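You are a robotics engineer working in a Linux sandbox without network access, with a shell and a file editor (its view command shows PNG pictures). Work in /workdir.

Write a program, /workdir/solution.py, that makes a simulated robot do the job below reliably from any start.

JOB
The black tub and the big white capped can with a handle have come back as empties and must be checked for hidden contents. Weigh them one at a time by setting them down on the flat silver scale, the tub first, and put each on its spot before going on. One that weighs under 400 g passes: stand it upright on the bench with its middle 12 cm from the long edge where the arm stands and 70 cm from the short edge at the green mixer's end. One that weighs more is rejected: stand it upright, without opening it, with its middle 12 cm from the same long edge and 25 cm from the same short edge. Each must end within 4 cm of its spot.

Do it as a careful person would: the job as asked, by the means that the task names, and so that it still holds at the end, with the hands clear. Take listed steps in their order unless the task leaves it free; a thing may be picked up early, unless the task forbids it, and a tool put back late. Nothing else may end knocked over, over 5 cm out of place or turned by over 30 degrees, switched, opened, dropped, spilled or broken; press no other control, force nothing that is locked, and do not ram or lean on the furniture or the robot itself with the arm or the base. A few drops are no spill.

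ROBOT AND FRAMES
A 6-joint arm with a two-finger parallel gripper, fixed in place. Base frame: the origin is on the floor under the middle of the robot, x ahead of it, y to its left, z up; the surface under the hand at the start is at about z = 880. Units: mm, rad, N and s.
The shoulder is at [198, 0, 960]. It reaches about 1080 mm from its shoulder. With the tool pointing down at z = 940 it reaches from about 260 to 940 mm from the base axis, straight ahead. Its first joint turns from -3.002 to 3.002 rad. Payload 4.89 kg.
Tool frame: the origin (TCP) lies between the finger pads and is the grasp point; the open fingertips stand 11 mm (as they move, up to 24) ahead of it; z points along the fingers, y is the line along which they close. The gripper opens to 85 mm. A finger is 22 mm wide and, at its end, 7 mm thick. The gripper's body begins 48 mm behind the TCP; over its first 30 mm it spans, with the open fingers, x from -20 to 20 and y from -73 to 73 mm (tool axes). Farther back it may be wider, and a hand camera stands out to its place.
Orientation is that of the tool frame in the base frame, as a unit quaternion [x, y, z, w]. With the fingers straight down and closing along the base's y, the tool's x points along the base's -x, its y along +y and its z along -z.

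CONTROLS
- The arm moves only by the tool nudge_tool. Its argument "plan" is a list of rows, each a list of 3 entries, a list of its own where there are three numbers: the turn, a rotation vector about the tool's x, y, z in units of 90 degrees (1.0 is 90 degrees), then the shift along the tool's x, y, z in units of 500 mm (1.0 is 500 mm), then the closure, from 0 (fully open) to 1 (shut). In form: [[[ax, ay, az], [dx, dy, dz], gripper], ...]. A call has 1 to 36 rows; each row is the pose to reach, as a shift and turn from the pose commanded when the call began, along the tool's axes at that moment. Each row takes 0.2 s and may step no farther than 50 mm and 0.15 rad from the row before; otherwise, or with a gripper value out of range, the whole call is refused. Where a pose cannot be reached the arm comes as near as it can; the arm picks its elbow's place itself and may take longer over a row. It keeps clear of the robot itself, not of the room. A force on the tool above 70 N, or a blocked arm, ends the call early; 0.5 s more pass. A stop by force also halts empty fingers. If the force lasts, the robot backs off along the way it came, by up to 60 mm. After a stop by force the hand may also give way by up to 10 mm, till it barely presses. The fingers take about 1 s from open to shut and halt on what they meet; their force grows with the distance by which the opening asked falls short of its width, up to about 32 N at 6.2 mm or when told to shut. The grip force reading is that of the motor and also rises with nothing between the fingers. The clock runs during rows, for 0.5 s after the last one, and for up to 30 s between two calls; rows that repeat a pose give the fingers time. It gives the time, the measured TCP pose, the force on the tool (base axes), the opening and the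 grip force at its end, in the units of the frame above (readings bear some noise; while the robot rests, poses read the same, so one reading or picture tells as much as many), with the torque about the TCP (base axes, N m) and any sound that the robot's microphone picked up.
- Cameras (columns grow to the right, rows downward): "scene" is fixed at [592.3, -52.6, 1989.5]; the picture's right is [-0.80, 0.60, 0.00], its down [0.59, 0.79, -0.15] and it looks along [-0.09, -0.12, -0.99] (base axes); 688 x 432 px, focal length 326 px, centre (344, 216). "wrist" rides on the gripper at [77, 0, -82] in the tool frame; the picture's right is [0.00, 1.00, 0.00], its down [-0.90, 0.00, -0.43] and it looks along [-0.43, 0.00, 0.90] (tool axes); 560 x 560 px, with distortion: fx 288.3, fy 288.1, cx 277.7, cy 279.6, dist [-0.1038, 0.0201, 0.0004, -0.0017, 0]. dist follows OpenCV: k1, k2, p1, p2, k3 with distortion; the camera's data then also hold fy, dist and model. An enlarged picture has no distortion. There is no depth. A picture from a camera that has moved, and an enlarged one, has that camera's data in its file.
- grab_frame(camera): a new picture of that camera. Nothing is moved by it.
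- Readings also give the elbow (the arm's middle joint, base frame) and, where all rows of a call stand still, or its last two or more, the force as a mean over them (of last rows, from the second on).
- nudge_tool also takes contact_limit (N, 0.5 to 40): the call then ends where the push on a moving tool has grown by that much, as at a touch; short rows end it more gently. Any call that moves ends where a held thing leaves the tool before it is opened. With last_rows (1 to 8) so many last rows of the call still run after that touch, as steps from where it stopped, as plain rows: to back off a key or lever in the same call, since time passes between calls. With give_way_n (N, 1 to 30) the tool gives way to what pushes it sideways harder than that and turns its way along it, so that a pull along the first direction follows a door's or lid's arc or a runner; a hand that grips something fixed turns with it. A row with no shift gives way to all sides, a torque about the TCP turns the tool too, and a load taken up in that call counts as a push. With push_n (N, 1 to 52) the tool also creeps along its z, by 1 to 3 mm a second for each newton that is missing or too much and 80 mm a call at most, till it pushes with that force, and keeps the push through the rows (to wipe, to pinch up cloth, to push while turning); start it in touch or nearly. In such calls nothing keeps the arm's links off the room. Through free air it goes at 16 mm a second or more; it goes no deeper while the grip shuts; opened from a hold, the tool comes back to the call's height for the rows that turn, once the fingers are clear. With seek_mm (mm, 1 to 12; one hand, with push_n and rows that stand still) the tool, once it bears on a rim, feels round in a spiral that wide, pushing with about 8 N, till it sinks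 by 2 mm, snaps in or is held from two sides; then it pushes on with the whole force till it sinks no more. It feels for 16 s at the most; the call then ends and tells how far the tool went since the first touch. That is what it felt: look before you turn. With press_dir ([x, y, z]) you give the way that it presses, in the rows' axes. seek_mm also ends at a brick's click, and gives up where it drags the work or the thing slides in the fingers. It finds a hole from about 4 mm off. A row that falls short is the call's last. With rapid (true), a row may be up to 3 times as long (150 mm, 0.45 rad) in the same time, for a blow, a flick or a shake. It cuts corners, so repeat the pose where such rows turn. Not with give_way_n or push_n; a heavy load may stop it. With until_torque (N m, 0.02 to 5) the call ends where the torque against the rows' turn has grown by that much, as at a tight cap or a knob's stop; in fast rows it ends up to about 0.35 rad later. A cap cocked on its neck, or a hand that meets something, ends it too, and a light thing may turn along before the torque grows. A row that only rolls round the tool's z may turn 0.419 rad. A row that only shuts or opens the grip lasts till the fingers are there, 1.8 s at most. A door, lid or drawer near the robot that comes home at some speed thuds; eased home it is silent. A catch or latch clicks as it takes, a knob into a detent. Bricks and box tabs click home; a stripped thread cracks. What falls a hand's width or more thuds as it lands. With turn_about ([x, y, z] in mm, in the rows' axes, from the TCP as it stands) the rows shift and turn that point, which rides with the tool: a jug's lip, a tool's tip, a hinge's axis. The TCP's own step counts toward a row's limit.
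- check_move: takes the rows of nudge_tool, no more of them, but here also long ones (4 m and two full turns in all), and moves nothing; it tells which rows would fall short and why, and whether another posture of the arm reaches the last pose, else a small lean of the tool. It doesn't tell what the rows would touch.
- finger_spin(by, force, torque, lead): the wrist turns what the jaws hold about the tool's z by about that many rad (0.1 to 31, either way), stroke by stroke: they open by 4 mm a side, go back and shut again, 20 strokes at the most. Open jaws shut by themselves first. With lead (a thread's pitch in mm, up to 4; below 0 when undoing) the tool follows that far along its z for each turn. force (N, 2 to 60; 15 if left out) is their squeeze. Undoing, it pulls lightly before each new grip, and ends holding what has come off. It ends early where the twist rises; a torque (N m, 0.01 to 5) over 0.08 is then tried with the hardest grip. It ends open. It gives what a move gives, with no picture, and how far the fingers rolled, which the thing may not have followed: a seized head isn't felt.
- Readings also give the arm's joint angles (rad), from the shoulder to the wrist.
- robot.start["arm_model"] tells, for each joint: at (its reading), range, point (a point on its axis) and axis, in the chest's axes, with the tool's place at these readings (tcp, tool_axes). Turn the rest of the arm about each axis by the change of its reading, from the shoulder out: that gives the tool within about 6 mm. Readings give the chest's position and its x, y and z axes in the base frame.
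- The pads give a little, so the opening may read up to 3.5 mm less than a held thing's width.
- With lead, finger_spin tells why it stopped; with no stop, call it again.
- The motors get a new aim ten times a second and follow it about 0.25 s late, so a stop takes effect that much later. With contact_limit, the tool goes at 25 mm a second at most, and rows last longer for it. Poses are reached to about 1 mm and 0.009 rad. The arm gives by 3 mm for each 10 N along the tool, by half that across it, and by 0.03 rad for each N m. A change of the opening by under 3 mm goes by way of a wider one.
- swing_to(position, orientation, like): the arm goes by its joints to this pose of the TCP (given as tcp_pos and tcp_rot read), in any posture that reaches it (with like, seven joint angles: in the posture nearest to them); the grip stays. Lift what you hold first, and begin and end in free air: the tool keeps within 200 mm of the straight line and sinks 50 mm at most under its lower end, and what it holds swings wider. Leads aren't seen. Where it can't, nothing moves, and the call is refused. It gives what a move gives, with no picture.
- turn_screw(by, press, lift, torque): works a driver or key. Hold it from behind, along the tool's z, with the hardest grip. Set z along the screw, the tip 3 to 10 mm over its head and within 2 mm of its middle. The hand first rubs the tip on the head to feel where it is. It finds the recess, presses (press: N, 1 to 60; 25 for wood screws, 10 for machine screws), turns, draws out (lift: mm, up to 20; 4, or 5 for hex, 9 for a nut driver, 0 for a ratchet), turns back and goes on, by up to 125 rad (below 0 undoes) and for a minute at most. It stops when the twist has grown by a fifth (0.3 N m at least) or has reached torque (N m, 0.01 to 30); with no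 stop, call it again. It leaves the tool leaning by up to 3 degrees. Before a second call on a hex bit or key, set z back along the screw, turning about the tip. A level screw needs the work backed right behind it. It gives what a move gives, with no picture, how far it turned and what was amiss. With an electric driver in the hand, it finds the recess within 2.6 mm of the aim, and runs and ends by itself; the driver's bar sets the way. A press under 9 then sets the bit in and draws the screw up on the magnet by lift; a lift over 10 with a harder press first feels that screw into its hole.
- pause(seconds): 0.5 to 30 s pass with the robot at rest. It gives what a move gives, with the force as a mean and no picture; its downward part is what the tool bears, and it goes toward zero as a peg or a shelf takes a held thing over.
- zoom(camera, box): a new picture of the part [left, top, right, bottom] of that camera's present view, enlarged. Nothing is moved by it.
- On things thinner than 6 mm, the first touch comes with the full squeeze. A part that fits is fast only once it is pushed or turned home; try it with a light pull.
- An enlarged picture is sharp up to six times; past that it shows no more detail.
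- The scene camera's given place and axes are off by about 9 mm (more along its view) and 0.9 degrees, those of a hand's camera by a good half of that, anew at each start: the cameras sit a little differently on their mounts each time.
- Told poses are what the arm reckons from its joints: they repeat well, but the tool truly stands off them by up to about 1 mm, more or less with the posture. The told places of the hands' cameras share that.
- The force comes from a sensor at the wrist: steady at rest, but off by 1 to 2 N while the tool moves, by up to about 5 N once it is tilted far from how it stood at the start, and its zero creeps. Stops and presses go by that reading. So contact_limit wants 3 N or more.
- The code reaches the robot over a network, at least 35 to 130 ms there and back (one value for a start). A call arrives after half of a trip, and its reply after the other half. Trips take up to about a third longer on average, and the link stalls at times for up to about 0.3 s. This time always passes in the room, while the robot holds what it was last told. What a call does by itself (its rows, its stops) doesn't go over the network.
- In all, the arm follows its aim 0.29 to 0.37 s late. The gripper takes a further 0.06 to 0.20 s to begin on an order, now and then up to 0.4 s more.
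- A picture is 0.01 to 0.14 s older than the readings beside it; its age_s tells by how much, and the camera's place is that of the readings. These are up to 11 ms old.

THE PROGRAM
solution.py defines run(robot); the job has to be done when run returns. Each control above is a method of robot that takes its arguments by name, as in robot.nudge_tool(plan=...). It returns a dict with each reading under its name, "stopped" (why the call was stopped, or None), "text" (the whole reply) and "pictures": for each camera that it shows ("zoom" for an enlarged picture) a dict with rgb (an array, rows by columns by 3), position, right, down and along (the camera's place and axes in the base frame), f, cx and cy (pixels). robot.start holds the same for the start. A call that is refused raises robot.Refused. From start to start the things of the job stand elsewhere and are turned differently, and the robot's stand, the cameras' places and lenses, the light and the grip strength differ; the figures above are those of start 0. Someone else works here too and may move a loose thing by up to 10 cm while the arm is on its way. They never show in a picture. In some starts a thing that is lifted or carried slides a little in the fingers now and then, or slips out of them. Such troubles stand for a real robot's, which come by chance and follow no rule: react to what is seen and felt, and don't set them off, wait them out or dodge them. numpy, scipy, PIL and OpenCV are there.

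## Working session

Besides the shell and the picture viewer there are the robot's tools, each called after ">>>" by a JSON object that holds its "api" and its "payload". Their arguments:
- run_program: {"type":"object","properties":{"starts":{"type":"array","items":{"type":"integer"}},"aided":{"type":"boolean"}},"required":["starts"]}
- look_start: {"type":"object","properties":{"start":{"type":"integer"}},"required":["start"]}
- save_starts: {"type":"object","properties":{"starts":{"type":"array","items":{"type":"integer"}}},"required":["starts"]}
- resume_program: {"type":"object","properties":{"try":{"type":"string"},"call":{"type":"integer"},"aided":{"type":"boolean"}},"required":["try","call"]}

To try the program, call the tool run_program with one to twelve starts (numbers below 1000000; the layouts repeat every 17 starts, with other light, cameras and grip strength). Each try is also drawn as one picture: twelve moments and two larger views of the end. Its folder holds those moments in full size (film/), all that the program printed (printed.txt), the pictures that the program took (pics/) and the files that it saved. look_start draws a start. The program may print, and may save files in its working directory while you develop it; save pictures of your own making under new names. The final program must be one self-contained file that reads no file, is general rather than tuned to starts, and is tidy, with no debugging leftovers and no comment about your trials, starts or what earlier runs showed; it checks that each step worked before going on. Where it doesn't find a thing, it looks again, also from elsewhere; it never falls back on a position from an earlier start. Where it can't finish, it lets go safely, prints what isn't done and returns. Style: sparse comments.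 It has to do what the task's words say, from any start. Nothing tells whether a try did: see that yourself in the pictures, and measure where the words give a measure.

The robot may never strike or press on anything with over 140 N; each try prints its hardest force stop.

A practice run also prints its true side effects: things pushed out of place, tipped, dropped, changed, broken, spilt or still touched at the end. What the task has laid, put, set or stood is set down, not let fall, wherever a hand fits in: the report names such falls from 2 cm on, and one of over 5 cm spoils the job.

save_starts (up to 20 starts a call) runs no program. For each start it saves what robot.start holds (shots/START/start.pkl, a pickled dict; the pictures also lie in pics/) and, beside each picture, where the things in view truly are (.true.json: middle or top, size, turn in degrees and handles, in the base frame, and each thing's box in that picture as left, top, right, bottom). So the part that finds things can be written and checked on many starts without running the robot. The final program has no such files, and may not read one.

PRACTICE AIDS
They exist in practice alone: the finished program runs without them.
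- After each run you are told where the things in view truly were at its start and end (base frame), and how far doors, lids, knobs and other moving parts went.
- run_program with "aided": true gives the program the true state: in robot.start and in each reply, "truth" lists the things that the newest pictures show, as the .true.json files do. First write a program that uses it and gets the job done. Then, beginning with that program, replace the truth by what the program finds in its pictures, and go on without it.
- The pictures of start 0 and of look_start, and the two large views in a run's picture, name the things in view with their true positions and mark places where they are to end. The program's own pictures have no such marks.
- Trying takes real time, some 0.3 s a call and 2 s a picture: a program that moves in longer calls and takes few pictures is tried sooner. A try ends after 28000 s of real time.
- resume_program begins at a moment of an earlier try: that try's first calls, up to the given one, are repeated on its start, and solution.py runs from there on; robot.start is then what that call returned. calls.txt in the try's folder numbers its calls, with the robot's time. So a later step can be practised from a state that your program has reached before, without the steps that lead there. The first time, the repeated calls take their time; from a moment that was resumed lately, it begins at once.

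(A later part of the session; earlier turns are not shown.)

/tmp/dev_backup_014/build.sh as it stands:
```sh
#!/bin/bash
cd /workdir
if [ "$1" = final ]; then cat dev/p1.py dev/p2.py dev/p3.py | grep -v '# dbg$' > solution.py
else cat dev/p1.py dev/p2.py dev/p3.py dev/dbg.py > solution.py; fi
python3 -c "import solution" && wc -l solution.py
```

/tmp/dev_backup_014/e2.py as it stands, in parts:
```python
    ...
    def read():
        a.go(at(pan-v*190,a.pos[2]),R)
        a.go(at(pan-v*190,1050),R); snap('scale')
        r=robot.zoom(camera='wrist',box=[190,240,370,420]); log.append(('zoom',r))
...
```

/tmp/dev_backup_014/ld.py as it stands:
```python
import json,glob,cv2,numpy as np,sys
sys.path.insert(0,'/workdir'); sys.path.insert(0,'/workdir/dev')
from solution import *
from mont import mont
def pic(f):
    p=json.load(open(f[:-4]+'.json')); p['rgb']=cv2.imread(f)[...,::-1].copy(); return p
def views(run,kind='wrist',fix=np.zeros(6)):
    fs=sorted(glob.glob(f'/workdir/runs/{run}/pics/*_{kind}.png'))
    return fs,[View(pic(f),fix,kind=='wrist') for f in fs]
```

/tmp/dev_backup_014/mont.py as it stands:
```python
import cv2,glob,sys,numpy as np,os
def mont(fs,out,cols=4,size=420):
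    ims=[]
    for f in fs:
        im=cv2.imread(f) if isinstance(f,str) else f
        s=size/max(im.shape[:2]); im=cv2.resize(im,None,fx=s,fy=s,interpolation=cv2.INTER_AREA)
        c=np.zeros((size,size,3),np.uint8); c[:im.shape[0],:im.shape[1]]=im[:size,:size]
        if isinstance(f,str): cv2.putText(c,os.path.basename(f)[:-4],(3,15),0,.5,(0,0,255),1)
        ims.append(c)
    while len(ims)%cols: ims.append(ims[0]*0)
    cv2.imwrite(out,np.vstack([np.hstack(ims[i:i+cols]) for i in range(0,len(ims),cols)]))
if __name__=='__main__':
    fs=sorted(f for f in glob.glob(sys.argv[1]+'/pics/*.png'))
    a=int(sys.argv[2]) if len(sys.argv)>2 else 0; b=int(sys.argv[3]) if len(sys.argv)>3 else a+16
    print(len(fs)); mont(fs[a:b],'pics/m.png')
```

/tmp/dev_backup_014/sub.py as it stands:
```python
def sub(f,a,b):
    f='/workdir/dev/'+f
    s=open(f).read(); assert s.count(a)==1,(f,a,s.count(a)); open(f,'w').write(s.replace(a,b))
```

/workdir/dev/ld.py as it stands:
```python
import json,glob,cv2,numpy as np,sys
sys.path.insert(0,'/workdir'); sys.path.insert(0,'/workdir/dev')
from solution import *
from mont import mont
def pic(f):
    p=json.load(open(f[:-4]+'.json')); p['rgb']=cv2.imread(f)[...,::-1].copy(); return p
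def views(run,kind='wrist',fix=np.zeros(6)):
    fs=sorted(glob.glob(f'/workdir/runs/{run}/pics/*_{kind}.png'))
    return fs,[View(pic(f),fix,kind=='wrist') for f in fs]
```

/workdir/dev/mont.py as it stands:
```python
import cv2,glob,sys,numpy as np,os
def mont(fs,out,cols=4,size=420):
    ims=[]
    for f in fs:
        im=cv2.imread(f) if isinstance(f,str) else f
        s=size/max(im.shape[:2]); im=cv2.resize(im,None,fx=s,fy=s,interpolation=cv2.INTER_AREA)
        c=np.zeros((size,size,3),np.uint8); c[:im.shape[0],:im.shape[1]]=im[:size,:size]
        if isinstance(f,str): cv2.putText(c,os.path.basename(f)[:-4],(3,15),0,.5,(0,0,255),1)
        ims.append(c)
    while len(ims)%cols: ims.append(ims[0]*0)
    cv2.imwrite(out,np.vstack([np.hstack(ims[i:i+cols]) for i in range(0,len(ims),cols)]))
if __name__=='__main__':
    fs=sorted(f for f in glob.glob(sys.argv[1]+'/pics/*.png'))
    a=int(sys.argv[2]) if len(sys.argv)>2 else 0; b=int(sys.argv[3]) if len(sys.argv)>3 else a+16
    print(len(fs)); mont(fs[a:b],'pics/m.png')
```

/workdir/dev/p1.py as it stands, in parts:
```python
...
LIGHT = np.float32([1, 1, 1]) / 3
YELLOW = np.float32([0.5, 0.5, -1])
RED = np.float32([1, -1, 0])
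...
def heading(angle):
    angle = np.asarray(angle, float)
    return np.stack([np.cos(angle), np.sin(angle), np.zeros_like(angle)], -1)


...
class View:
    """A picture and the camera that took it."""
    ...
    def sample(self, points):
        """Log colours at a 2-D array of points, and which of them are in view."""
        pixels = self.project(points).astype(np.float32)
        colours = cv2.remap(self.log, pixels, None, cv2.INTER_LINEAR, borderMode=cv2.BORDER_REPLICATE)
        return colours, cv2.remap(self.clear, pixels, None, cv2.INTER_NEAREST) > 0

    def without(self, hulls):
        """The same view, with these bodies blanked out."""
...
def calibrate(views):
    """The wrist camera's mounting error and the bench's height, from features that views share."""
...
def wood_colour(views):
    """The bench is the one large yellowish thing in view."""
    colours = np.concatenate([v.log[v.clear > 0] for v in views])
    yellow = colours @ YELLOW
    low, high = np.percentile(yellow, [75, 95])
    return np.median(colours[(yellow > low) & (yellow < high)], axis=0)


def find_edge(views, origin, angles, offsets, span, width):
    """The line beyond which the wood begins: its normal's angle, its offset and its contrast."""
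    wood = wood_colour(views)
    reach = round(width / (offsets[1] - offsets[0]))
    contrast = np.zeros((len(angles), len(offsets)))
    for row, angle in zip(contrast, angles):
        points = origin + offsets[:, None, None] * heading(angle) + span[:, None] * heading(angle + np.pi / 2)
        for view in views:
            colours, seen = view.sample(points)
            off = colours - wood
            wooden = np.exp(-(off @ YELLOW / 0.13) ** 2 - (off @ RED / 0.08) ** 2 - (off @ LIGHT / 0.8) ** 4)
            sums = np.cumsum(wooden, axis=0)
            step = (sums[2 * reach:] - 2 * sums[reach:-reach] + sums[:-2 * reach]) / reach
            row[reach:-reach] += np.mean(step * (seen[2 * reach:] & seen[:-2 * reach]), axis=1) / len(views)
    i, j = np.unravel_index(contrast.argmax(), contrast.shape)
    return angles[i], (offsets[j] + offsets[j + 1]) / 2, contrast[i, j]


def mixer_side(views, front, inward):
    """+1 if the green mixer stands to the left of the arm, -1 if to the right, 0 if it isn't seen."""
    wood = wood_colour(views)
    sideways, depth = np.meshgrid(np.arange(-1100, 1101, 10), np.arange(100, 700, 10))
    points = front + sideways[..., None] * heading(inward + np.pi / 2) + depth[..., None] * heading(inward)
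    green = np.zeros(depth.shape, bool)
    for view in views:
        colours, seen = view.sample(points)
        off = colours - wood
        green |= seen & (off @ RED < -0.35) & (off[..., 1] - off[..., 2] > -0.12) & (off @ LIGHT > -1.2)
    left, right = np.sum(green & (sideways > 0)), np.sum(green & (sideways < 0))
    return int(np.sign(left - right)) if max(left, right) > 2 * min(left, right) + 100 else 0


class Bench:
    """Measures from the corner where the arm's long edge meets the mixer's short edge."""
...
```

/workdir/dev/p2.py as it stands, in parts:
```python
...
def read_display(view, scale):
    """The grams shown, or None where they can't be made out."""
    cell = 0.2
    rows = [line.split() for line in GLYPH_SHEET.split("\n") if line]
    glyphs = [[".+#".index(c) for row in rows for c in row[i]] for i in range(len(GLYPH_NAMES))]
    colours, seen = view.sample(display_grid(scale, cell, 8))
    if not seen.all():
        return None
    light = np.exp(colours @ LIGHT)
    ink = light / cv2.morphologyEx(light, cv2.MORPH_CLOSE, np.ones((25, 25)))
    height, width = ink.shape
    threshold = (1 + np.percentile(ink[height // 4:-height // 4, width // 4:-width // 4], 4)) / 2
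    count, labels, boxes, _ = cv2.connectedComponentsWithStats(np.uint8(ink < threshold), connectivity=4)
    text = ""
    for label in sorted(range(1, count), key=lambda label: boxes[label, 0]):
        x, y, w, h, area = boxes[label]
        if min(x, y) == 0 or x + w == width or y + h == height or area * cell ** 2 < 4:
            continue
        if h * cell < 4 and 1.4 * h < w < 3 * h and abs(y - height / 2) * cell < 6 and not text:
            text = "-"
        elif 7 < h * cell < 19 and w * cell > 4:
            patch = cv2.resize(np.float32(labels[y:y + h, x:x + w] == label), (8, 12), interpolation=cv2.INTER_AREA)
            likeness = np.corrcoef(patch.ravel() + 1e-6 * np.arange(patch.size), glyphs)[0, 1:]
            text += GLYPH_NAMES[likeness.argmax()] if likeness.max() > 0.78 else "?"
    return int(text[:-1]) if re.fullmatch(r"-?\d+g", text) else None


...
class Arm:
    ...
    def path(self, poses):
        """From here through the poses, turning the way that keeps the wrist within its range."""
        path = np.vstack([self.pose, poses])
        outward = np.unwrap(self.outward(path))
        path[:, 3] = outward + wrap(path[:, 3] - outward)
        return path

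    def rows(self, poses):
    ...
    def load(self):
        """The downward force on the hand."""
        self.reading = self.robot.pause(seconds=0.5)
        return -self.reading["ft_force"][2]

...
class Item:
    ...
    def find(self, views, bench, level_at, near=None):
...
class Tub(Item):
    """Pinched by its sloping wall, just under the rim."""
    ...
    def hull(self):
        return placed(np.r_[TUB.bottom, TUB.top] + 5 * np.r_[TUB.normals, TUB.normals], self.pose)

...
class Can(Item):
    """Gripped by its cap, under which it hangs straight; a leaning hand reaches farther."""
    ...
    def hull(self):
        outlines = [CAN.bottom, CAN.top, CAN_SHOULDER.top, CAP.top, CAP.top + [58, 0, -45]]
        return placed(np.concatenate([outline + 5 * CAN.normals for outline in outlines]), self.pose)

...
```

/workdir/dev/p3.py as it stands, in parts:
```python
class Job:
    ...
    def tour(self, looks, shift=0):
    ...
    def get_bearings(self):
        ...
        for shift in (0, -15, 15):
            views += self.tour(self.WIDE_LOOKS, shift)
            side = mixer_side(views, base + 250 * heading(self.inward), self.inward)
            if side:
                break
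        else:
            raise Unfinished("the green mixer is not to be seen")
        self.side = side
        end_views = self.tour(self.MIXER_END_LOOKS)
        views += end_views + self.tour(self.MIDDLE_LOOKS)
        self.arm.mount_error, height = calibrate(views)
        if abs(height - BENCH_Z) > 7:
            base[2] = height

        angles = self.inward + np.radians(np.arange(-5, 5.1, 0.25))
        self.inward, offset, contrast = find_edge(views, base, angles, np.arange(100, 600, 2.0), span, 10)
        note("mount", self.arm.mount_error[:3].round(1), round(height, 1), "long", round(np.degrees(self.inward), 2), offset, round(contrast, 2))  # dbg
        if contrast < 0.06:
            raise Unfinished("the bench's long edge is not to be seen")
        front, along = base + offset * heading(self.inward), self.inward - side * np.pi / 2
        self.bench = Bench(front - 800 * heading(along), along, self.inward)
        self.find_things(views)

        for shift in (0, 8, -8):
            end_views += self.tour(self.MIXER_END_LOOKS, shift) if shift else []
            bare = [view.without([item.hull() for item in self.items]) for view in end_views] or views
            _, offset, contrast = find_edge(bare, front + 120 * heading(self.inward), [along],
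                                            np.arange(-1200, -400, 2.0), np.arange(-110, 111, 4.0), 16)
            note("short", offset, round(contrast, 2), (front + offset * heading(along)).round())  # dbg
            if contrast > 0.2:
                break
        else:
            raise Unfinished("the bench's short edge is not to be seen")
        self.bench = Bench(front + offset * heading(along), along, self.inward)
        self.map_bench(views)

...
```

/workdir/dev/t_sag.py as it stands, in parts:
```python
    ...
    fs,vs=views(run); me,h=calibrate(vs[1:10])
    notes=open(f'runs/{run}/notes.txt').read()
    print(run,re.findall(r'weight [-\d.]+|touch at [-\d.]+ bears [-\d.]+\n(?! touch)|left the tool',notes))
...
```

View /tmp/m.png

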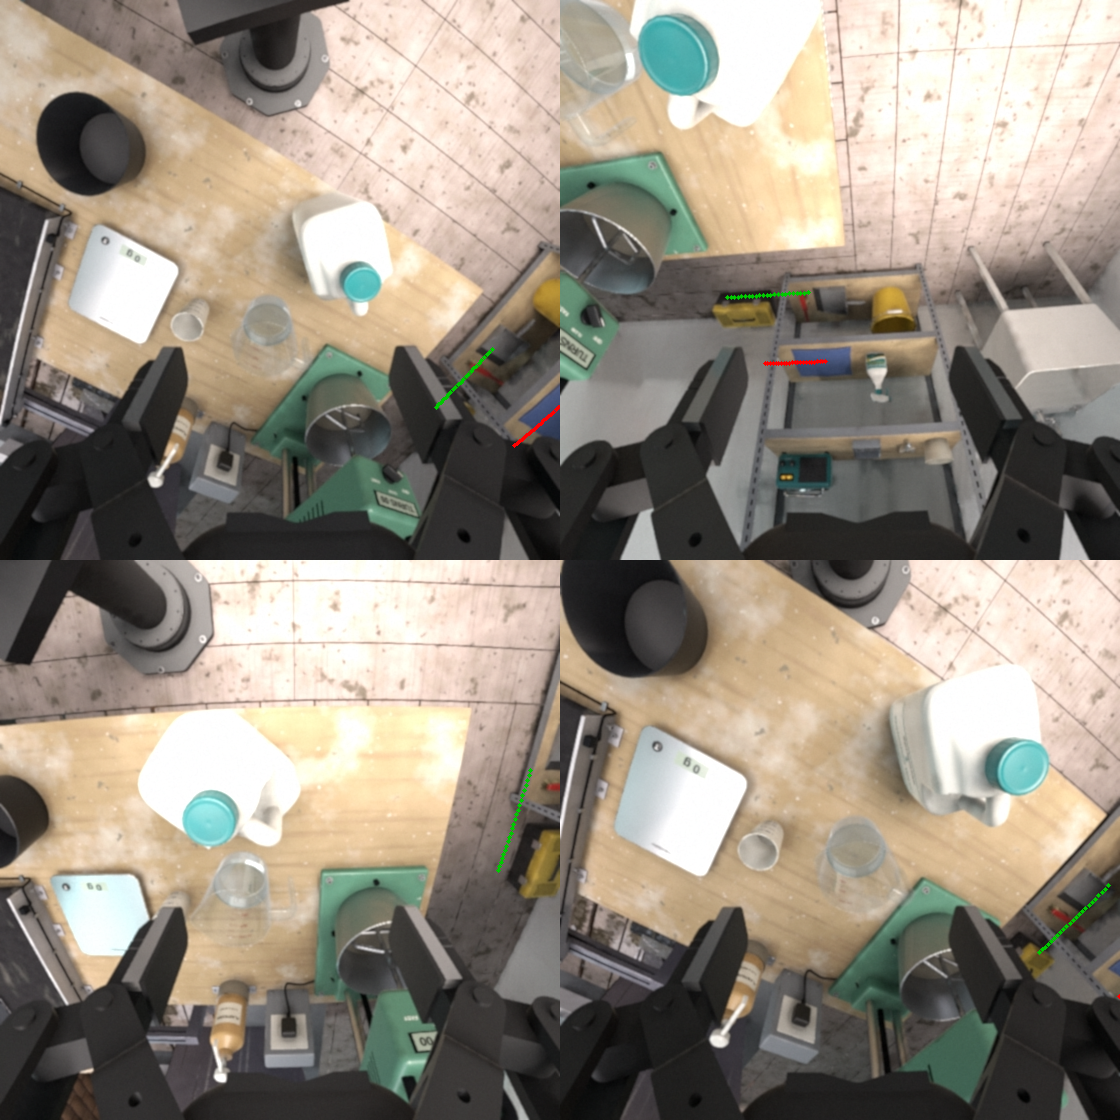

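```bash
cd /workdir && cat > dev/mkset.py <<'E'
import sys,os,re,pickle,json; sys.path.insert(0,'dev')
from ld import *
u=np.array([1,1,0])/2**.5; v=np.array([1,-1,0])/2**.5; base=np.r_[198,0,880.]
try: S=pickle.load(open('dev/set.pkl','rb'))
except Exception: S={}
for run in sorted(os.listdir('runs')):
    if int(run[:3])<13 or run in S: continue
    fs,vs=views(run); vs=vs[1:10]; me,h=calibrate(vs)
    N=open(f'runs/{run}/notes.txt').read() if os.path.exists(f'runs/{run}/notes.txt') else None
    if not N: continue
    long=float(re.search(r'long \S+ (\S+)',N)[1]); short=float(re.search(r'short (\S+)',N)[1])
    if run=='016_start40': short=-660
    front=base+long*v
    bench=Bench(front-short*u,np.radians(-135),np.radians(-45))
    items=[Tub(),Can()]
    for i in items: i.find(vs,bench,lambda p:880.)
    S[run]=(fs[1:10],me,long,short,[i.hull() for i in items])
pickle.dump(S,open('dev/set.pkl','wb'))
print(len(S),sorted(set((s[2],s[3]) for s in S.values())))
E
python3 dev/mkset.py; cat > dev/t_short.py <<'E'
import sys,pickle; sys.path.insert(0,'dev')
from ld import *
u=np.array([1,1,0])/2**.5; v=np.array([1,-1,0])/2**.5; base=np.r_[198,0,880.]
S=pickle.load(open('dev/set.pkl','rb'))
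def prof(views,origin,angle,offsets,span,width,wood):
    reach=round(width/(offsets[1]-offsets[0])); rows=[]
    points = origin + offsets[:, None, None] * heading(angle) + span[:, None] * heading(angle + np.pi / 2)
    for view in views:
        colours, seen = view.sample(points); off=colours-wood
        wooden = np.exp(-(off @ YELLOW / 0.13) ** 2 - (off @ RED / 0.08) ** 2 - (off @ LIGHT / 0.8) ** 4)
        sums = np.cumsum(wooden, axis=0)
        step = (sums[2 * reach:] - 2 * sums[reach:-reach] + sums[:-2 * reach]) / reach
        r=np.zeros(len(offsets)); r[reach:-reach]=np.mean(step * (seen[2 * reach:] & seen[:-2 * reach]), axis=1); rows.append(r)
    return np.mean(rows,axis=0)
def rate(p,offs,true):
    near=np.abs(offs-true)<=10; far=np.abs(offs-true)>35
    return '%+.0f %.2f/%.2f'%(offs[near][p[near].argmax()]+1-true,p[near].max(),p[far].max())
for run,(fs,me,long,short,hulls) in S.items():
    vs=[View(pic(f),me,True) for f in fs]; ws=[x.without(hulls) for x in vs]
    front=base+long*v; offs=np.arange(-1200,-400,2.); span=np.arange(-110,111,4.)
    o=[run]
    for sel,w in((ws[4:6],16),(ws,16),(ws,40)):
        o.append(rate(prof(sel,front+120*v,np.radians(-135),offs,span,w,wood_colour(sel)),offs,short))
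    offs=np.arange(100,600,2.)
    o.append('long '+rate(prof(vs,base,np.radians(-45),offs,np.arange(-700,701,10.),10,wood_colour(vs)),offs,long))
    print(' | '.join(o))
E
python3 dev/t_short.py
```

```text
Traceback (most recent call last):
  File "/workdir/dev/mkset.py", line 11, in <module>
    long=float(re.search(r'long \S+ (\S+)',N)[1]); short=float(re.search(r'short (\S+)',N)[1])
                                                         ~~~~~^^^^^^^^^^^^^^^^^^^^^^^^^^^^^^^^
ValueError: could not convert string to float: 'by'
Traceback (most recent call last):
  File "/workdir/dev/t_short.py", line 4, in <module>
    S=pickle.load(open('dev/set.pkl','rb'))
                  ~~~~^^^^^^^^^^^^^^^^^^^^
FileNotFoundError: [Errno 2] No such file or directory: 'dev/set.pkl'
```

```bash
cd /workdir && sed -i "s/r'short (\\\\S+)',N/r'\\\\nshort (\\\\S+)',N/" dev/mkset.py && grep -n "short=" dev/mkset.py | head -1 | cut -c1-150; python3 dev/mkset.py && python3 dev/t_short.py
```

```text
11:    long=float(re.search(r'long \S+ (\S+)',N)[1]); short=float(re.search(r'\nshort (\S+)',N)[1])
25 [(237.0, -809.0), (237.0, -759.0), (237.0, -757.0), (237.0, -755.0), (237.0, -709.0), (237.0, -707.0), (239.0, -709.0), (285.0, -759.0), (287.0, -807.0), (287.0, -761.0), (287.0, -759.0), (287.0, -757.0), (287.0, -709.0), (287.0, -707.0), (335.0, -757.0), (337.0, -660)]
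013_start1 | +10 0.02/0.67 | +0 0.02/0.28 | -8 0.01/0.26 | long +10 0.01/0.26
013_start16 | +4 0.02/0.53 | +10 0.00/0.19 | +10 0.02/0.20 | long +10 0.01/0.27
013_start7 | +10 0.01/0.69 | -6 0.00/0.27 | +10 0.01/0.28 | long +8 0.03/0.19
014_start0 | -8 0.06/0.60 | -8 0.01/0.14 | +4 0.01/0.14 | long +10 -0.01/0.25
014_start12 | +10 0.03/0.61 | +2 0.01/0.22 | +10 0.02/0.22 | long +10 0.02/0.22
014_start13 | -8 0.01/0.66 | +10 0.04/0.21 | -2 0.03/0.22 | long +10 0.00/0.26
014_start15 | +10 0.04/0.59 | -8 0.00/0.23 | +10 0.02/0.24 | long +10 0.01/0.24
014_start2 | -8 0.02/0.59 | +10 0.04/0.22 | +0 0.02/0.24 | long +10 0.00/0.24
014_start3 | +10 0.03/0.62 | -2 0.01/0.22 | +10 0.03/0.22 | long +10 0.01/0.27
014_start4 | -8 0.11/0.61 | -8 0.02/0.22 | +8 0.02/0.22 | long +10 0.02/0.22
014_start5 | -8 0.05/0.49 | -2 0.05/0.17 | -8 0.04/0.16 | long +10 0.01/0.23
015_start13 | -8 0.00/0.67 | +10 0.04/0.20 | +2 0.04/0.22 | long +10 0.00/0.27
015_start15 | +10 0.04/0.59 | -8 0.00/0.23 | +10 0.03/0.23 | long +10 0.01/0.24
015_start16 | +4 0.02/0.53 | +10 0.00/0.19 | +10 0.02/0.21 | long +10 0.01/0.27
015_start2 | -8 0.02/0.59 | +10 0.04/0.21 | -2 0.02/0.23 | long +10 0.00/0.24
015_start4 | -8 0.10/0.61 | -8 0.02/0.22 | +2 0.02/0.22 | long +10 0.02/0.22
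015_start5 | -8 0.05/0.49 | -2 0.06/0.16 | -6 0.05/0.16 | long +10 0.01/0.23
016_start40 | -3 0.49/0.17 | -3 0.22/0.04 | -3 0.21/0.05 | long +10 0.01/0.20
016_start42 | +10 0.03/0.59 | -6 0.01/0.23 | +10 0.02/0.23 | long +10 0.01/0.21
016_start44 | +10 0.01/0.68 | +6 0.01/0.27 | +4 0.01/0.25 | long +10 -0.00/0.21
016_start48 | +10 0.01/0.70 | -4 0.02/0.25 | -8 0.02/0.23 | long +10 0.00/0.26
016_start60 | +10 0.04/0.59 | -6 0.03/0.25 | +10 0.02/0.24 | long +10 0.02/0.21
016_start62 | -8 0.01/0.53 | +2 0.04/0.16 | -8 0.04/0.16 | long +10 0.01/0.23
016_start69 | +0 0.05/0.58 | -8 0.00/0.22 | +10 0.03/0.24 | long +10 0.01/0.25
016_start90 | -8 0.03/0.55 | +10 0.04/0.21 | -2 0.02/0.21 | long +10 -0.00/0.23
```

```bash
cd /workdir && sed -i 's/np.r_\[198,0,880.\]/np.r_[60,0,880.]/; s/short=-660/short=-758/' dev/mkset.py dev/t_short.py && rm dev/set.pkl && python3 dev/mkset.py >/dev/null && python3 dev/t_short.py | grep -v ^015
```

```text
013_start1 | +0 0.52/0.30 | +0 0.21/0.09 | +0 0.19/0.12 | long +0 0.26/0.04
013_start16 | +0 0.46/0.35 | -2 0.20/0.09 | -4 0.20/0.14 | long +0 0.27/0.02
013_start7 | +0 0.52/0.16 | +0 0.25/0.09 | +0 0.25/0.13 | long +0 0.18/0.03
014_start0 | +0 0.43/0.22 | +2 0.10/0.10 | -2 0.09/0.13 | long +0 0.23/0.03
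014_start12 | -2 0.47/0.33 | -2 0.21/0.09 | -2 0.18/0.16 | long +0 0.22/0.03
014_start13 | +0 0.51/0.35 | +0 0.19/0.12 | -2 0.19/0.16 | long +0 0.27/0.04
014_start15 | +0 0.43/0.22 | -2 0.19/0.08 | -2 0.19/0.13 | long +0 0.24/0.03
014_start2 | +0 0.47/0.32 | +0 0.19/0.08 | -2 0.19/0.13 | long +0 0.25/0.03
014_start3 | +0 0.47/0.35 | +0 0.22/0.09 | +0 0.20/0.15 | long +0 0.27/0.03
014_start4 | +0 0.42/0.22 | +0 0.14/0.11 | -2 0.14/0.17 | long +0 0.22/0.03
014_start5 | +0 0.33/0.32 | +0 0.14/0.08 | -2 0.11/0.09 | long +0 0.23/0.03
016_start40 | -5 0.25/0.33 | -3 0.19/0.07 | -3 0.12/0.11 | long +0 0.20/0.03
016_start42 | +0 0.44/0.33 | -2 0.21/0.08 | -2 0.19/0.13 | long +0 0.21/0.03
016_start44 | +0 0.51/0.16 | +0 0.24/0.05 | +0 0.20/0.06 | long +0 0.21/0.03
016_start48 | +0 0.55/0.34 | +0 0.22/0.11 | +0 0.18/0.18 | long +0 0.26/0.03
016_start60 | -2 0.44/0.32 | -2 0.21/0.09 | -2 0.19/0.15 | long +0 0.21/0.04
016_start62 | +0 0.39/0.37 | +0 0.13/0.10 | -8 0.12/0.15 | long +0 0.24/0.03
016_start69 | -2 0.41/0.33 | -2 0.17/0.10 | -2 0.17/0.15 | long +0 0.25/0.03
016_start90 | +0 0.46/0.33 | +0 0.18/0.08 | -2 0.17/0.08 | long +0 0.24/0.03
```

```bash
cd /workdir && cat > dev/t_short2.py <<'E'
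import sys,pickle; sys.path.insert(0,'dev')
from ld import *
u=np.array([1,1,0])/2**.5; v=np.array([1,-1,0])/2**.5; base=np.r_[60,0,880.]
S=pickle.load(open('dev/set.pkl','rb'))
im=np.full((820,1300,3),255,np.uint8); rng=np.random.default_rng(0)
for run,(fs,me,long,short,hulls) in S.items():
    vs=[View(pic(f),me,True) for f in fs]; ws=[x.without(hulls) for x in vs]
    front=base+long*v; offs=np.arange(-1300,0,4.); span=np.arange(-110,111,4.)
    points=front+120*v+offs[:,None,None]*-u+span[:,None]*v
    wood=wood_colour(ws); W=[];Se=[]
    for view in ws:
        c,seen=view.sample(points); off=c-wood
        W.append(np.exp(-(off @ YELLOW / 0.13) ** 2 - (off @ RED / 0.08) ** 2 - (off @ LIGHT / 0.8) ** 4)); Se.append(seen)
    W=np.array(W);Se=np.array(Se)
    p=(W*Se).sum((0,2))/(Se.sum((0,2))+1)
    q=np.where(Se,W,np.nan); 
    import warnings; warnings.simplefilter('ignore')
    q=np.nan_to_num(np.nanmean(np.nanmedian(q,0),1))
    col=(0,0,255) if run=='016_start40' else tuple(int(c) for c in rng.integers(60,200,3))
    for k,y in enumerate((p,q)):
        cv2.polylines(im,[np.int32(np.c_[offs-short+550,400*(k+1)-390*y])],False,col,2 if run=='016_start40' else 1)
for k in (1,2):
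    for y in (0,.25,.5,.75): cv2.line(im,(0,int(400*k-390*y)),(1300,int(400*k-390*y)),(0,0,0),1)
cv2.imwrite('/tmp/m.png',im)
E
python3 dev/t_short2.py
```

```text
(no output)
```

View /tmp/m.png

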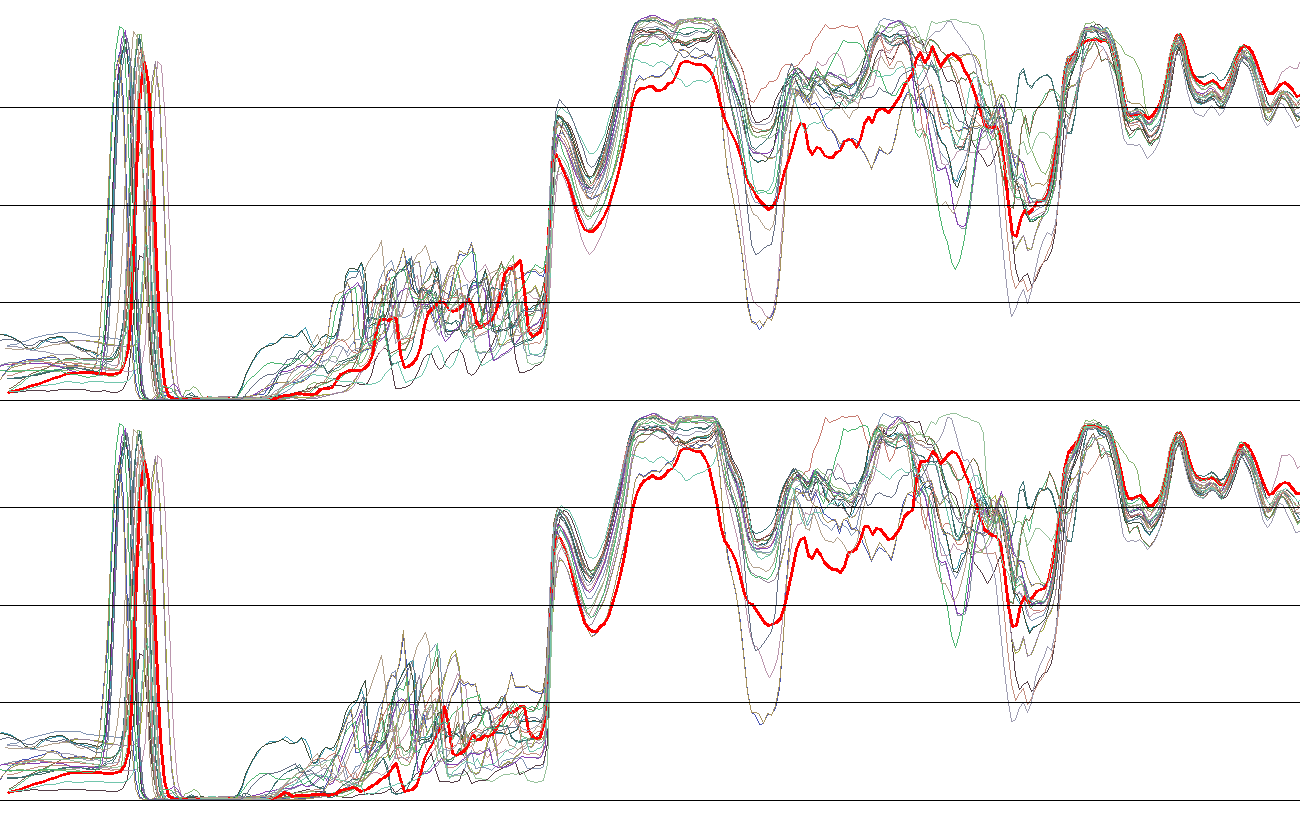

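```bash
cd /workdir && python3 - <<'E'
import sys; sys.path.insert(0,'dev')
from sub import sub
sub('p1.py','''def find_edge(views, origin, angles, offsets, span, width):
''','''def wooden(off):
    """How like the bench a colour is, from how far it lies off the wood's: 0 to 1."""
    return np.exp(-(off @ YELLOW / 0.13) ** 2 - (off @ RED / 0.08) ** 2 - (off @ LIGHT / 0.8) ** 4)


def find_edge(views, origin, angles, offsets, span, width):
''')
sub('p1.py','''            off = colours - wood
            wooden = np.exp(-(off @ YELLOW / 0.13) ** 2 - (off @ RED / 0.08) ** 2 - (off @ LIGHT / 0.8) ** 4)
            sums = np.cumsum(wooden, axis=0)
''','''            sums = np.cumsum(wooden(colours - wood), axis=0)
''')
sub('p1.py','''def mixer_side(views, front, inward):
''','''def find_end(views, front, along, inward):
    """The offset at which a long stretch of wood begins sharply, as all views agree, and its contrast."""
    offsets, depths = np.arange(-1300, -200, 2.0), np.arange(10, 231, 4.0)
    points = front + offsets[:, None, None] * heading(along) + depths[:, None] * heading(inward)
    wood = wood_colour(views)
    colours, seen = map(np.array, zip(*(view.sample(points) for view in views)))
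    share = (np.sum(seen * wooden(colours - wood), axis=(0, 2)) + 4) / (np.sum(seen, axis=(0, 2)) + 10)
    sharp, broad = (ndimage.convolve1d(share, np.repeat([1, -1], n) / n, mode="nearest") for n in (5, 100))
    best = np.argmax(sharp * (broad > 0.7 * broad.max()))
    return offsets[best:best + 2].mean(), min(sharp[best], broad[best])


def mixer_side(views, front, inward):
''')
sub('p3.py','''        end_views = self.tour(self.MIXER_END_LOOKS)
        views += end_views + self.tour(self.MIDDLE_LOOKS)
''','''        views += self.tour(self.MIXER_END_LOOKS + self.MIDDLE_LOOKS)
''')
sub('p3.py','''            end_views += self.tour(self.MIXER_END_LOOKS, shift) if shift else []
            bare = [view.without([item.hull() for item in self.items]) for view in end_views] or views
            _, offset, contrast = find_edge(bare, front + 120 * heading(self.inward), [along],
                                            np.arange(-1200, -400, 2.0), np.arange(-110, 111, 4.0), 16)
''','''            views += self.tour(self.MIXER_END_LOOKS, shift) if shift else []
            hulls = [item.hull() for item in self.items]
            offset, contrast = find_end([view.without(hulls) for view in views], front, along, self.inward)
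''')
sub('p3.py','''            if contrast > 0.2:
                break''','''            if contrast > 0.15:
                break''')
E
dev/build.sh; cat > dev/t_short3.py <<'E'
import sys,pickle; sys.path.insert(0,'dev')
from ld import *
v=np.array([1,-1,0])/2**.5; base=np.r_[60,0,880.]
S=pickle.load(open('dev/set.pkl','rb'))
for run,(fs,me,long,short,hulls) in S.items():
    o=[]
    for gain in ((1,1,1),(1.25,1.15,1.0),(1.1,1.2,1.35),(0.5,0.5,0.5)):
        ps=[pic(f) for f in fs]
        for p in ps: p['rgb']=np.uint8(np.clip(p['rgb']*np.array(gain),0,255))
        ws=[View(p,me,True).without(hulls) for p in ps]
        off,c=find_end(ws,base+long*v,np.radians(-135),np.radians(-45)); o.append('%+.0f %.2f'%(off-short,c))
    print(run[4:],' | '.join(o))
E
python3 dev/t_short3.py | awk '{printf "%s;  ",$0; if(NR%2==0)print ""}'; echo; grep -E 'located tub|see|stage 1 |lost|touch' runs/016_start62/notes.txt | head -14;  echo; grep -E 'located tub|see|stage|lost|touch|gap' runs/016_start69/notes.txt | head -24
```

```text
1048 solution.py
start1 +0 0.43 | +0 0.44 | +0 0.42 | +0 0.43;  start16 -2 0.37 | -4 0.28 | -2 0.37 | -2 0.36;  
start7 +0 0.45 | +0 0.46 | +0 0.44 | +0 0.45;  start0 +2 0.30 | -154 0.06 | +2 0.30 | +2 0.29;  
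start12 -2 0.39 | -2 0.40 | -2 0.39 | -2 0.39;  start13 +0 0.34 | +0 0.35 | +0 0.33 | +0 0.34;  
start15 -2 0.34 | -2 0.34 | -2 0.34 | -2 0.33;  start2 +0 0.35 | +0 0.36 | +0 0.34 | +0 0.34;  
start3 +0 0.38 | +0 0.40 | +0 0.38 | +0 0.38;  start4 +0 0.31 | +322 0.11 | +0 0.31 | +0 0.31;  
start5 +0 0.30 | -222 0.12 | +0 0.23 | +0 0.29;  start13 +0 0.33 | +0 0.34 | +0 0.32 | +0 0.33;  
start15 -2 0.34 | -2 0.34 | -2 0.33 | -2 0.33;  start16 -2 0.37 | -4 0.28 | -2 0.38 | -2 0.37;  
start2 +0 0.35 | +0 0.37 | +0 0.35 | +0 0.34;  start4 +0 0.31 | +322 0.10 | +0 0.31 | +0 0.31;  
start5 +0 0.29 | -170 0.13 | -2 0.22 | +0 0.28;  start40 -3 0.35 | +327 0.09 | -3 0.32 | -3 0.35;  
start42 -2 0.38 | +0 0.40 | -2 0.38 | -2 0.37;  start44 +0 0.49 | +0 0.49 | +0 0.48 | +0 0.49;  
start48 +0 0.41 | +0 0.42 | +0 0.40 | +0 0.41;  start60 -2 0.39 | -2 0.41 | -2 0.39 | -2 0.38;  
start62 +0 0.26 | -168 0.10 | -2 0.22 | +0 0.25;  start69 -2 0.30 | +510 0.13 | -2 0.23 | -2 0.30;  
start90 +0 0.40 | +0 0.41 | +0 0.40 | +0 0.39;  
located tub [  87.7 -558.2  880.     0. ] free [ 0.4 -0.1 -0.1] 0.72 2
 see [0.2 0. ] 0.76
 see [-1.  -0.2] 0.72
 stage 1 81 True sag 1.5 2.9 [0.0, 0.0, -1.7]
 touch at 0.0 True
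located tub [ 562.9 -573.3  898.     0. ] free [ 0.9 -1.3 -1.5] 0.65 2
located tub [ 562.9 -573.9  898.     0. ] free [ 0.6 -0.6 -0.6] 0.65 2
 see [1.  0.6] 0.69
 see [-10.6 -13.2] 0.15
located tub [ 546.5 -547.6  898.     0. ] free [ 1.  -0.7 -1. ] 0.68 2
 see [ 1.6 -0.4] 0.71
 see [ 1.6 -0.4] 0.68
 stage 1 46 True sag 1.5 4.8 [0.1, 0.2, -2.0]
 touch at 1.2 True

located tub [ 135.4 -476.7  880.     0. ] free [0.  0.  1.1] 0.76 2
 see [-0.8  0.4] 0.75
 see [12.8  5.4] 0.15
located tub [ 200.9 -498.   880.     0. ] free [ 0.9 -2.5 -6.2] 0.54 2
 see [ 1.6 -2.4] 0.68
 see [ 0.6 -2.6] 0.66
 gap 4.0 17.7
 stage 1 75 True sag 23.0 2.9 [0.1, -1.4, -1.7]
 touch at 39.8 True
 touch at 39.8 True
 touch at 39.8 True
located tub [ 199.1 -501.6  880.     0. ] free [ 0.1 -2.3 -6. ] 0.54 2
 see [ 0.8 -2.4] 0.68
 see [ 1.  -2.8] 0.68
 gap 3.1 16.1
 stage 1 76 True sag -1.0 2.9 [0.7, -0.9, -1.9]
 stage 14 76 True sag -0.5 2.9 [0.1, -1.6, -1.8]
 lost hold None 0.0 [ 258. -343.  928.    0.]
located tub [ 247.5 -358.2  880.     0. ] free [ 0.  -0.4  0.9] 0.77 2
 see [-0.6 -0.4] 0.75
 see [-0.2 -0.8] 0.76
 gap 2.9 16.6
 stage 1 54 True sag 0.5 2.9 [-0.2, -2.1, -2.6]
 stage 12 54 True sag 0.5 2.9 [0.1, -1.7, -1.8]
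```

```bash
cd /workdir && python3 - <<'E'
import sys,glob; sys.path.insert(0,'dev')
import cv2,numpy as np
ims=[]
for r in ('42','44','60','69'):
    fs=sorted(glob.glob(f'runs/016_start{r}/pics/*_zoom.png'))
    ims.append(np.hstack([cv2.resize(cv2.imread(fs[k]),(330,330)) for k in (2,4)]))
cv2.imwrite('/tmp/m.png',np.vstack([np.hstack(ims[:2]),np.hstack(ims[2:])]))
E
```

```text
(no output)
```

View /tmp/m.png

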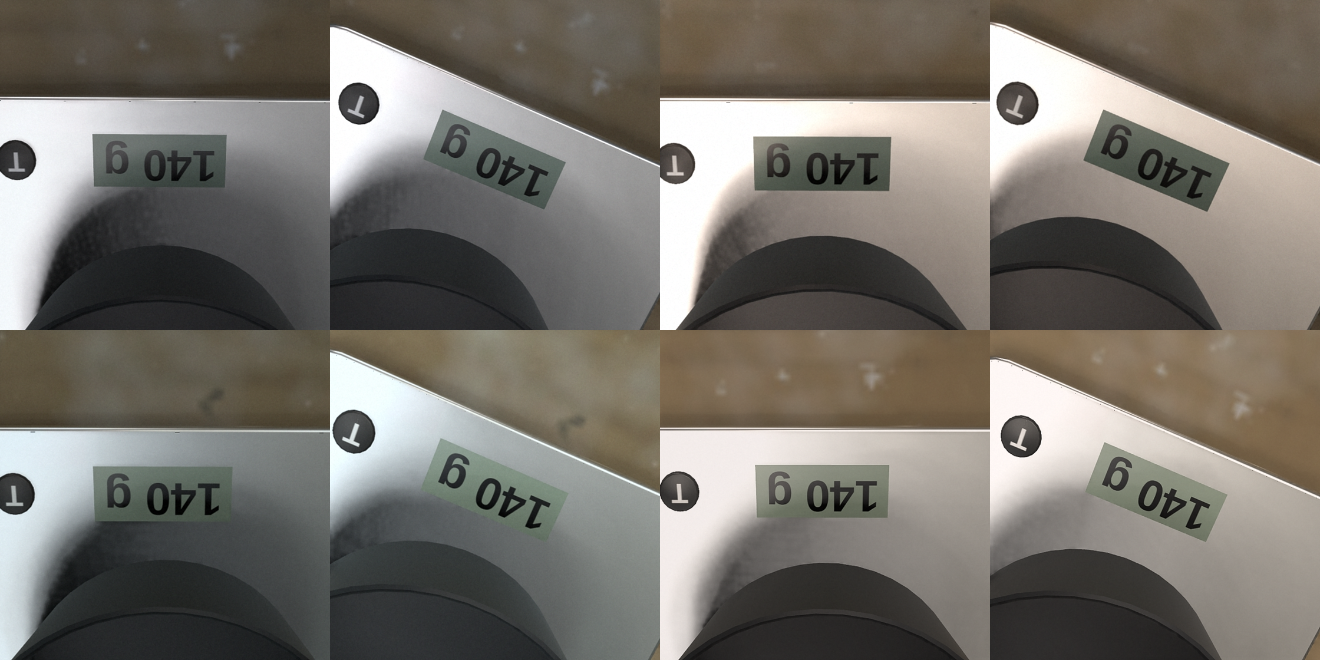

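>>> {"api": "save_starts", "payload": {"starts": [100,101,102,103,104,105,106,107,108,109,110,111,112,113,114,115,116,117,118,119]}}

```text
shots/100: start.pkl, pics/000_scene.true.json, pics/000_wrist.true.json
shots/101: start.pkl, pics/000_scene.true.json, pics/000_wrist.true.json
shots/102: start.pkl, pics/000_scene.true.json, pics/000_wrist.true.json
shots/103: start.pkl, pics/000_scene.true.json, pics/000_wrist.true.json
shots/104: start.pkl, pics/000_scene.true.json, pics/000_wrist.true.json
shots/105: start.pkl, pics/000_scene.true.json, pics/000_wrist.true.json
shots/106: start.pkl, pics/000_scene.true.json, pics/000_wrist.true.json
shots/107: start.pkl, pics/000_scene.true.json, pics/000_wrist.true.json
shots/108: start.pkl, pics/000_scene.true.json, pics/000_wrist.true.json
shots/109: start.pkl, pics/000_scene.true.json, pics/000_wrist.true.json
shots/110: start.pkl, pics/000_scene.true.json, pics/000_wrist.true.json
shots/111: start.pkl, pics/000_scene.true.json, pics/000_wrist.true.json
shots/112: start.pkl, pics/000_scene.true.json, pics/000_wrist.true.json
shots/113: start.pkl, pics/000_scene.true.json, pics/000_wrist.true.json
shots/114: start.pkl, pics/000_scene.true.json, pics/000_wrist.true.json
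shots/115: start.pkl, pics/000_scene.true.json, pics/000_wrist.true.json
shots/116: start.pkl, pics/000_scene.true.json, pics/000_wrist.true.json
shots/117: start.pkl, pics/000_scene.true.json, pics/000_wrist.true.json
shots/118: start.pkl, pics/000_scene.true.json, pics/000_wrist.true.json
shots/119: start.pkl, pics/000_scene.true.json, pics/000_wrist.true.json
```

>>> {"api": "save_starts", "payload": {"starts": [120,121,122,123,124,125,126,127,128,129,130,131,132,133,134,135,136,137,138,139]}}

```text
shots/120: start.pkl, pics/000_scene.true.json, pics/000_wrist.true.json
shots/121: start.pkl, pics/000_scene.true.json, pics/000_wrist.true.json
shots/122: start.pkl, pics/000_scene.true.json, pics/000_wrist.true.json
shots/123: start.pkl, pics/000_scene.true.json, pics/000_wrist.true.json
shots/124: start.pkl, pics/000_scene.true.json, pics/000_wrist.true.json
shots/125: start.pkl, pics/000_scene.true.json, pics/000_wrist.true.json
shots/126: start.pkl, pics/000_scene.true.json, pics/000_wrist.true.json
shots/127: start.pkl, pics/000_scene.true.json, pics/000_wrist.true.json
shots/128: start.pkl, pics/000_scene.true.json, pics/000_wrist.true.json
shots/129: start.pkl, pics/000_scene.true.json, pics/000_wrist.true.json
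shots/130: start.pkl, pics/000_scene.true.json, pics/000_wrist.true.json
shots/131: start.pkl, pics/000_scene.true.json, pics/000_wrist.true.json
shots/132: start.pkl, pics/000_scene.true.json, pics/000_wrist.true.json
shots/133: start.pkl, pics/000_scene.true.json, pics/000_wrist.true.json
shots/134: start.pkl, pics/000_scene.true.json, pics/000_wrist.true.json
shots/135: start.pkl, pics/000_scene.true.json, pics/000_wrist.true.json
shots/136: start.pkl, pics/000_scene.true.json, pics/000_wrist.true.json
shots/137: start.pkl, pics/000_scene.true.json, pics/000_wrist.true.json
shots/138: start.pkl, pics/000_scene.true.json, pics/000_wrist.true.json
shots/139: start.pkl, pics/000_scene.true.json, pics/000_wrist.true.json
```

>>> {"api": "save_starts", "payload": {"starts": [140,141,142,143,144,145,146,147,148,149,150,151,152,153,154,155,156,157,158,159]}}

```text
shots/140: start.pkl, pics/000_scene.true.json, pics/000_wrist.true.json
shots/141: start.pkl, pics/000_scene.true.json, pics/000_wrist.true.json
shots/142: start.pkl, pics/000_scene.true.json, pics/000_wrist.true.json
shots/143: start.pkl, pics/000_scene.true.json, pics/000_wrist.true.json
shots/144: start.pkl, pics/000_scene.true.json, pics/000_wrist.true.json
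shots/145: start.pkl, pics/000_scene.true.json, pics/000_wrist.true.json
shots/146: start.pkl, pics/000_scene.true.json, pics/000_wrist.true.json
shots/147: start.pkl, pics/000_scene.true.json, pics/000_wrist.true.json
shots/148: start.pkl, pics/000_scene.true.json, pics/000_wrist.true.json
shots/149: start.pkl, pics/000_scene.true.json, pics/000_wrist.true.json
shots/150: start.pkl, pics/000_scene.true.json, pics/000_wrist.true.json
shots/151: start.pkl, pics/000_scene.true.json, pics/000_wrist.true.json
shots/152: start.pkl, pics/000_scene.true.json, pics/000_wrist.true.json
shots/153: start.pkl, pics/000_scene.true.json, pics/000_wrist.true.json
shots/154: start.pkl, pics/000_scene.true.json, pics/000_wrist.true.json
shots/155: start.pkl, pics/000_scene.true.json, pics/000_wrist.true.json
shots/156: start.pkl, pics/000_scene.true.json, pics/000_wrist.true.json
shots/157: start.pkl, pics/000_scene.true.json, pics/000_wrist.true.json
shots/158: start.pkl, pics/000_scene.true.json, pics/000_wrist.true.json
shots/159: start.pkl, pics/000_scene.true.json, pics/000_wrist.true.json
```

```bash
cd /workdir && cat > dev/t_ocr2.py <<'E'
import sys,os,re,glob; sys.path.insert(0,'dev')
from ld import *
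from collections import Counter
C=Counter(); bad=[]
for run in sorted(os.listdir('runs')):
    if int(run[:3])<13 or run in('014_start2','014_start5') or not os.path.exists(f'runs/{run}/notes.txt'): continue
    N=open(f'runs/{run}/notes.txt').read()
    me=None
    import pickle; S=pickle.load(open('dev/set.pkl','rb'))
    if run not in S: continue
    me=S[run][1]
    sc=np.array(re.search(r'things .*\[(.*)\]',N)[1].split(),float)
    for f in sorted(glob.glob(f'runs/{run}/pics/*_zoom.png')):
        g=read_display(View(pic(f),me),sc); C[g]+=1
        if g not in(0,140,1590): bad.append(f)
print(C,bad)
E
python3 dev/t_ocr2.py; python3 - <<'E'
import sys; sys.path.insert(0,'dev')
from sub import sub
sub('p2.py','''    threshold = (1 + np.percentile(ink[height // 4:-height // 4, width // 4:-width // 4], 4)) / 2
''','''    darkest = np.percentile(ink[height // 4:-height // 4, width // 4:-width // 4], 4)
    threshold = (1 + np.clip(cv2.erode(ink, np.ones((11, 11))), darkest, (1 + darkest) / 2)) / 2
''')
E
dev/build.sh; python3 dev/t_ocr2.py
```

```text
Counter({0: 88, 140: 44, 1590: 43, None: 20}) ['runs/013_start7/pics/085_zoom.png', 'runs/013_start7/pics/087_zoom.png', 'runs/014_start13/pics/174_zoom.png', 'runs/014_start13/pics/176_zoom.png', 'runs/014_start13/pics/244_zoom.png', 'runs/014_start13/pics/246_zoom.png', 'runs/014_start3/pics/088_zoom.png', 'runs/014_start3/pics/090_zoom.png', 'runs/015_start15/pics/106_zoom.png', 'runs/015_start15/pics/108_zoom.png', 'runs/015_start15/pics/252_zoom.png', 'runs/015_start15/pics/254_zoom.png', 'runs/016_start42/pics/118_zoom.png', 'runs/016_start42/pics/120_zoom.png', 'runs/016_start44/pics/101_zoom.png', 'runs/016_start44/pics/103_zoom.png', 'runs/016_start60/pics/101_zoom.png', 'runs/016_start60/pics/103_zoom.png', 'runs/016_start69/pics/187_zoom.png',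 'runs/016_start69/pics/189_zoom.png']
1049 solution.py
Counter({0: 88, 140: 58, 1590: 45, None: 4}) ['runs/014_start13/pics/174_zoom.png', 'runs/014_start13/pics/176_zoom.png', 'runs/014_start13/pics/244_zoom.png', 'runs/014_start13/pics/246_zoom.png']
```

```bash
cd /workdir && cat > dev/t_first.py <<'E'
import sys,os,pickle; sys.path.insert(0,'dev')
from ld import *
R=[]
for s in sorted(map(int,os.listdir('shots'))):
    st=pickle.load(open(f'shots/{s}/start.pkl','rb')); P=st['pictures']
    base=np.r_[(np.array(st['chest position'])+st['arm_model']['point'][0])[:2],880]
    firsts=View(P['scene']),View(P['wrist'],shows_gripper=True)
    E=[find_edge([v],base,np.radians(np.arange(-180,180,2)),np.arange(60,620,8.),np.arange(-700,701,10.),48) for v in firsts]
    a=np.degrees(max(E,key=lambda e:e[2])[0])
    w=firsts[1]; wood=np.exp(wood_colour([w]))-8
    px=w.rgb[w.clear>0]
    noise=np.median(np.abs(cv2.Laplacian(w.rgb[500:540,230:330,1].astype(np.float32),-1)))
    R.append((s,a,*wood,np.mean(px[:,0]>=252),np.log(wood[0]/wood[2]),np.log(wood[0]/wood[1]),noise,np.degrees(E[0][0]),E[0][2],np.degrees(E[1][0]),E[1][2]))
R=np.array(R); np.set_printoptions(suppress=True,precision=2,linewidth=200)
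print('off',R[np.abs(R[:,1]+45)>3.1])
print('each wrong',(np.abs(R[:,9]+45)>5).sum(),(np.abs(R[:,11]+45)>5).sum(),len(R))
for k,n in((2,'R'),(4,'B'),(5,'clip'),(6,'R/B'),(7,'R/G'),(8,'noise')):
    o=np.argsort(R[:,k]); print(n,[(int(R[i,0]),round(float(R[i,k]),2)) for i in np.r_[o[:4],o[len(o)//2],o[-5:]]])
for r in ('016_start40','016_start62','014_start5'):
    w=View(pic(f'runs/{r}/pics/000_wrist.png'),shows_gripper=True); print(r,np.exp(wood_colour([w]))-8,np.mean(w.rgb[w.clear>0][:,0]>=252))
E
python3 dev/t_first.py
```

```text
off []
each wrong 1 11 94
R [(108, 127.14), (19, 127.19), (137, 129.07), (30, 132.93), (113, 164.02), (8, 207.63), (24, 208.76), (151, 221.88), (124, 231.62), (16, 234.53)]
B [(9, 80.21), (7, 81.79), (127, 88.67), (19, 89.79), (147, 113.9), (24, 154.34), (116, 157.73), (151, 166.71), (124, 167.22), (16, 167.25)]
clip [(3, 0.0), (4, 0.0), (6, 0.0), (9, 0.0), (132, 0.0), (7, 0.07), (124, 0.1), (24, 0.1), (126, 0.12), (16, 0.21)]
R/B [(27, 0.18), (119, 0.18), (140, 0.18), (116, 0.19), (125, 0.33), (17, 0.46), (112, 0.47), (159, 0.49), (9, 0.52), (7, 0.56)]
R/G [(27, 0.03), (10, 0.04), (144, 0.05), (119, 0.05), (136, 0.12), (139, 0.19), (112, 0.19), (9, 0.21), (159, 0.22), (7, 0.23)]
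noise [(14, 1.0), (1, 2.0), (9, 2.0), (5, 2.0), (7, 3.0), (116, 6.0), (100, 6.0), (27, 6.0), (103, 7.0), (151, 7.0)]
016_start40 [208.61 180.47 144.38] 0.14628376413100386
016_start62 [241.71 210.22 169.38] 0.17826879447751642
014_start5 [187.07 160.77 121.34] 0.0639506699501658
```

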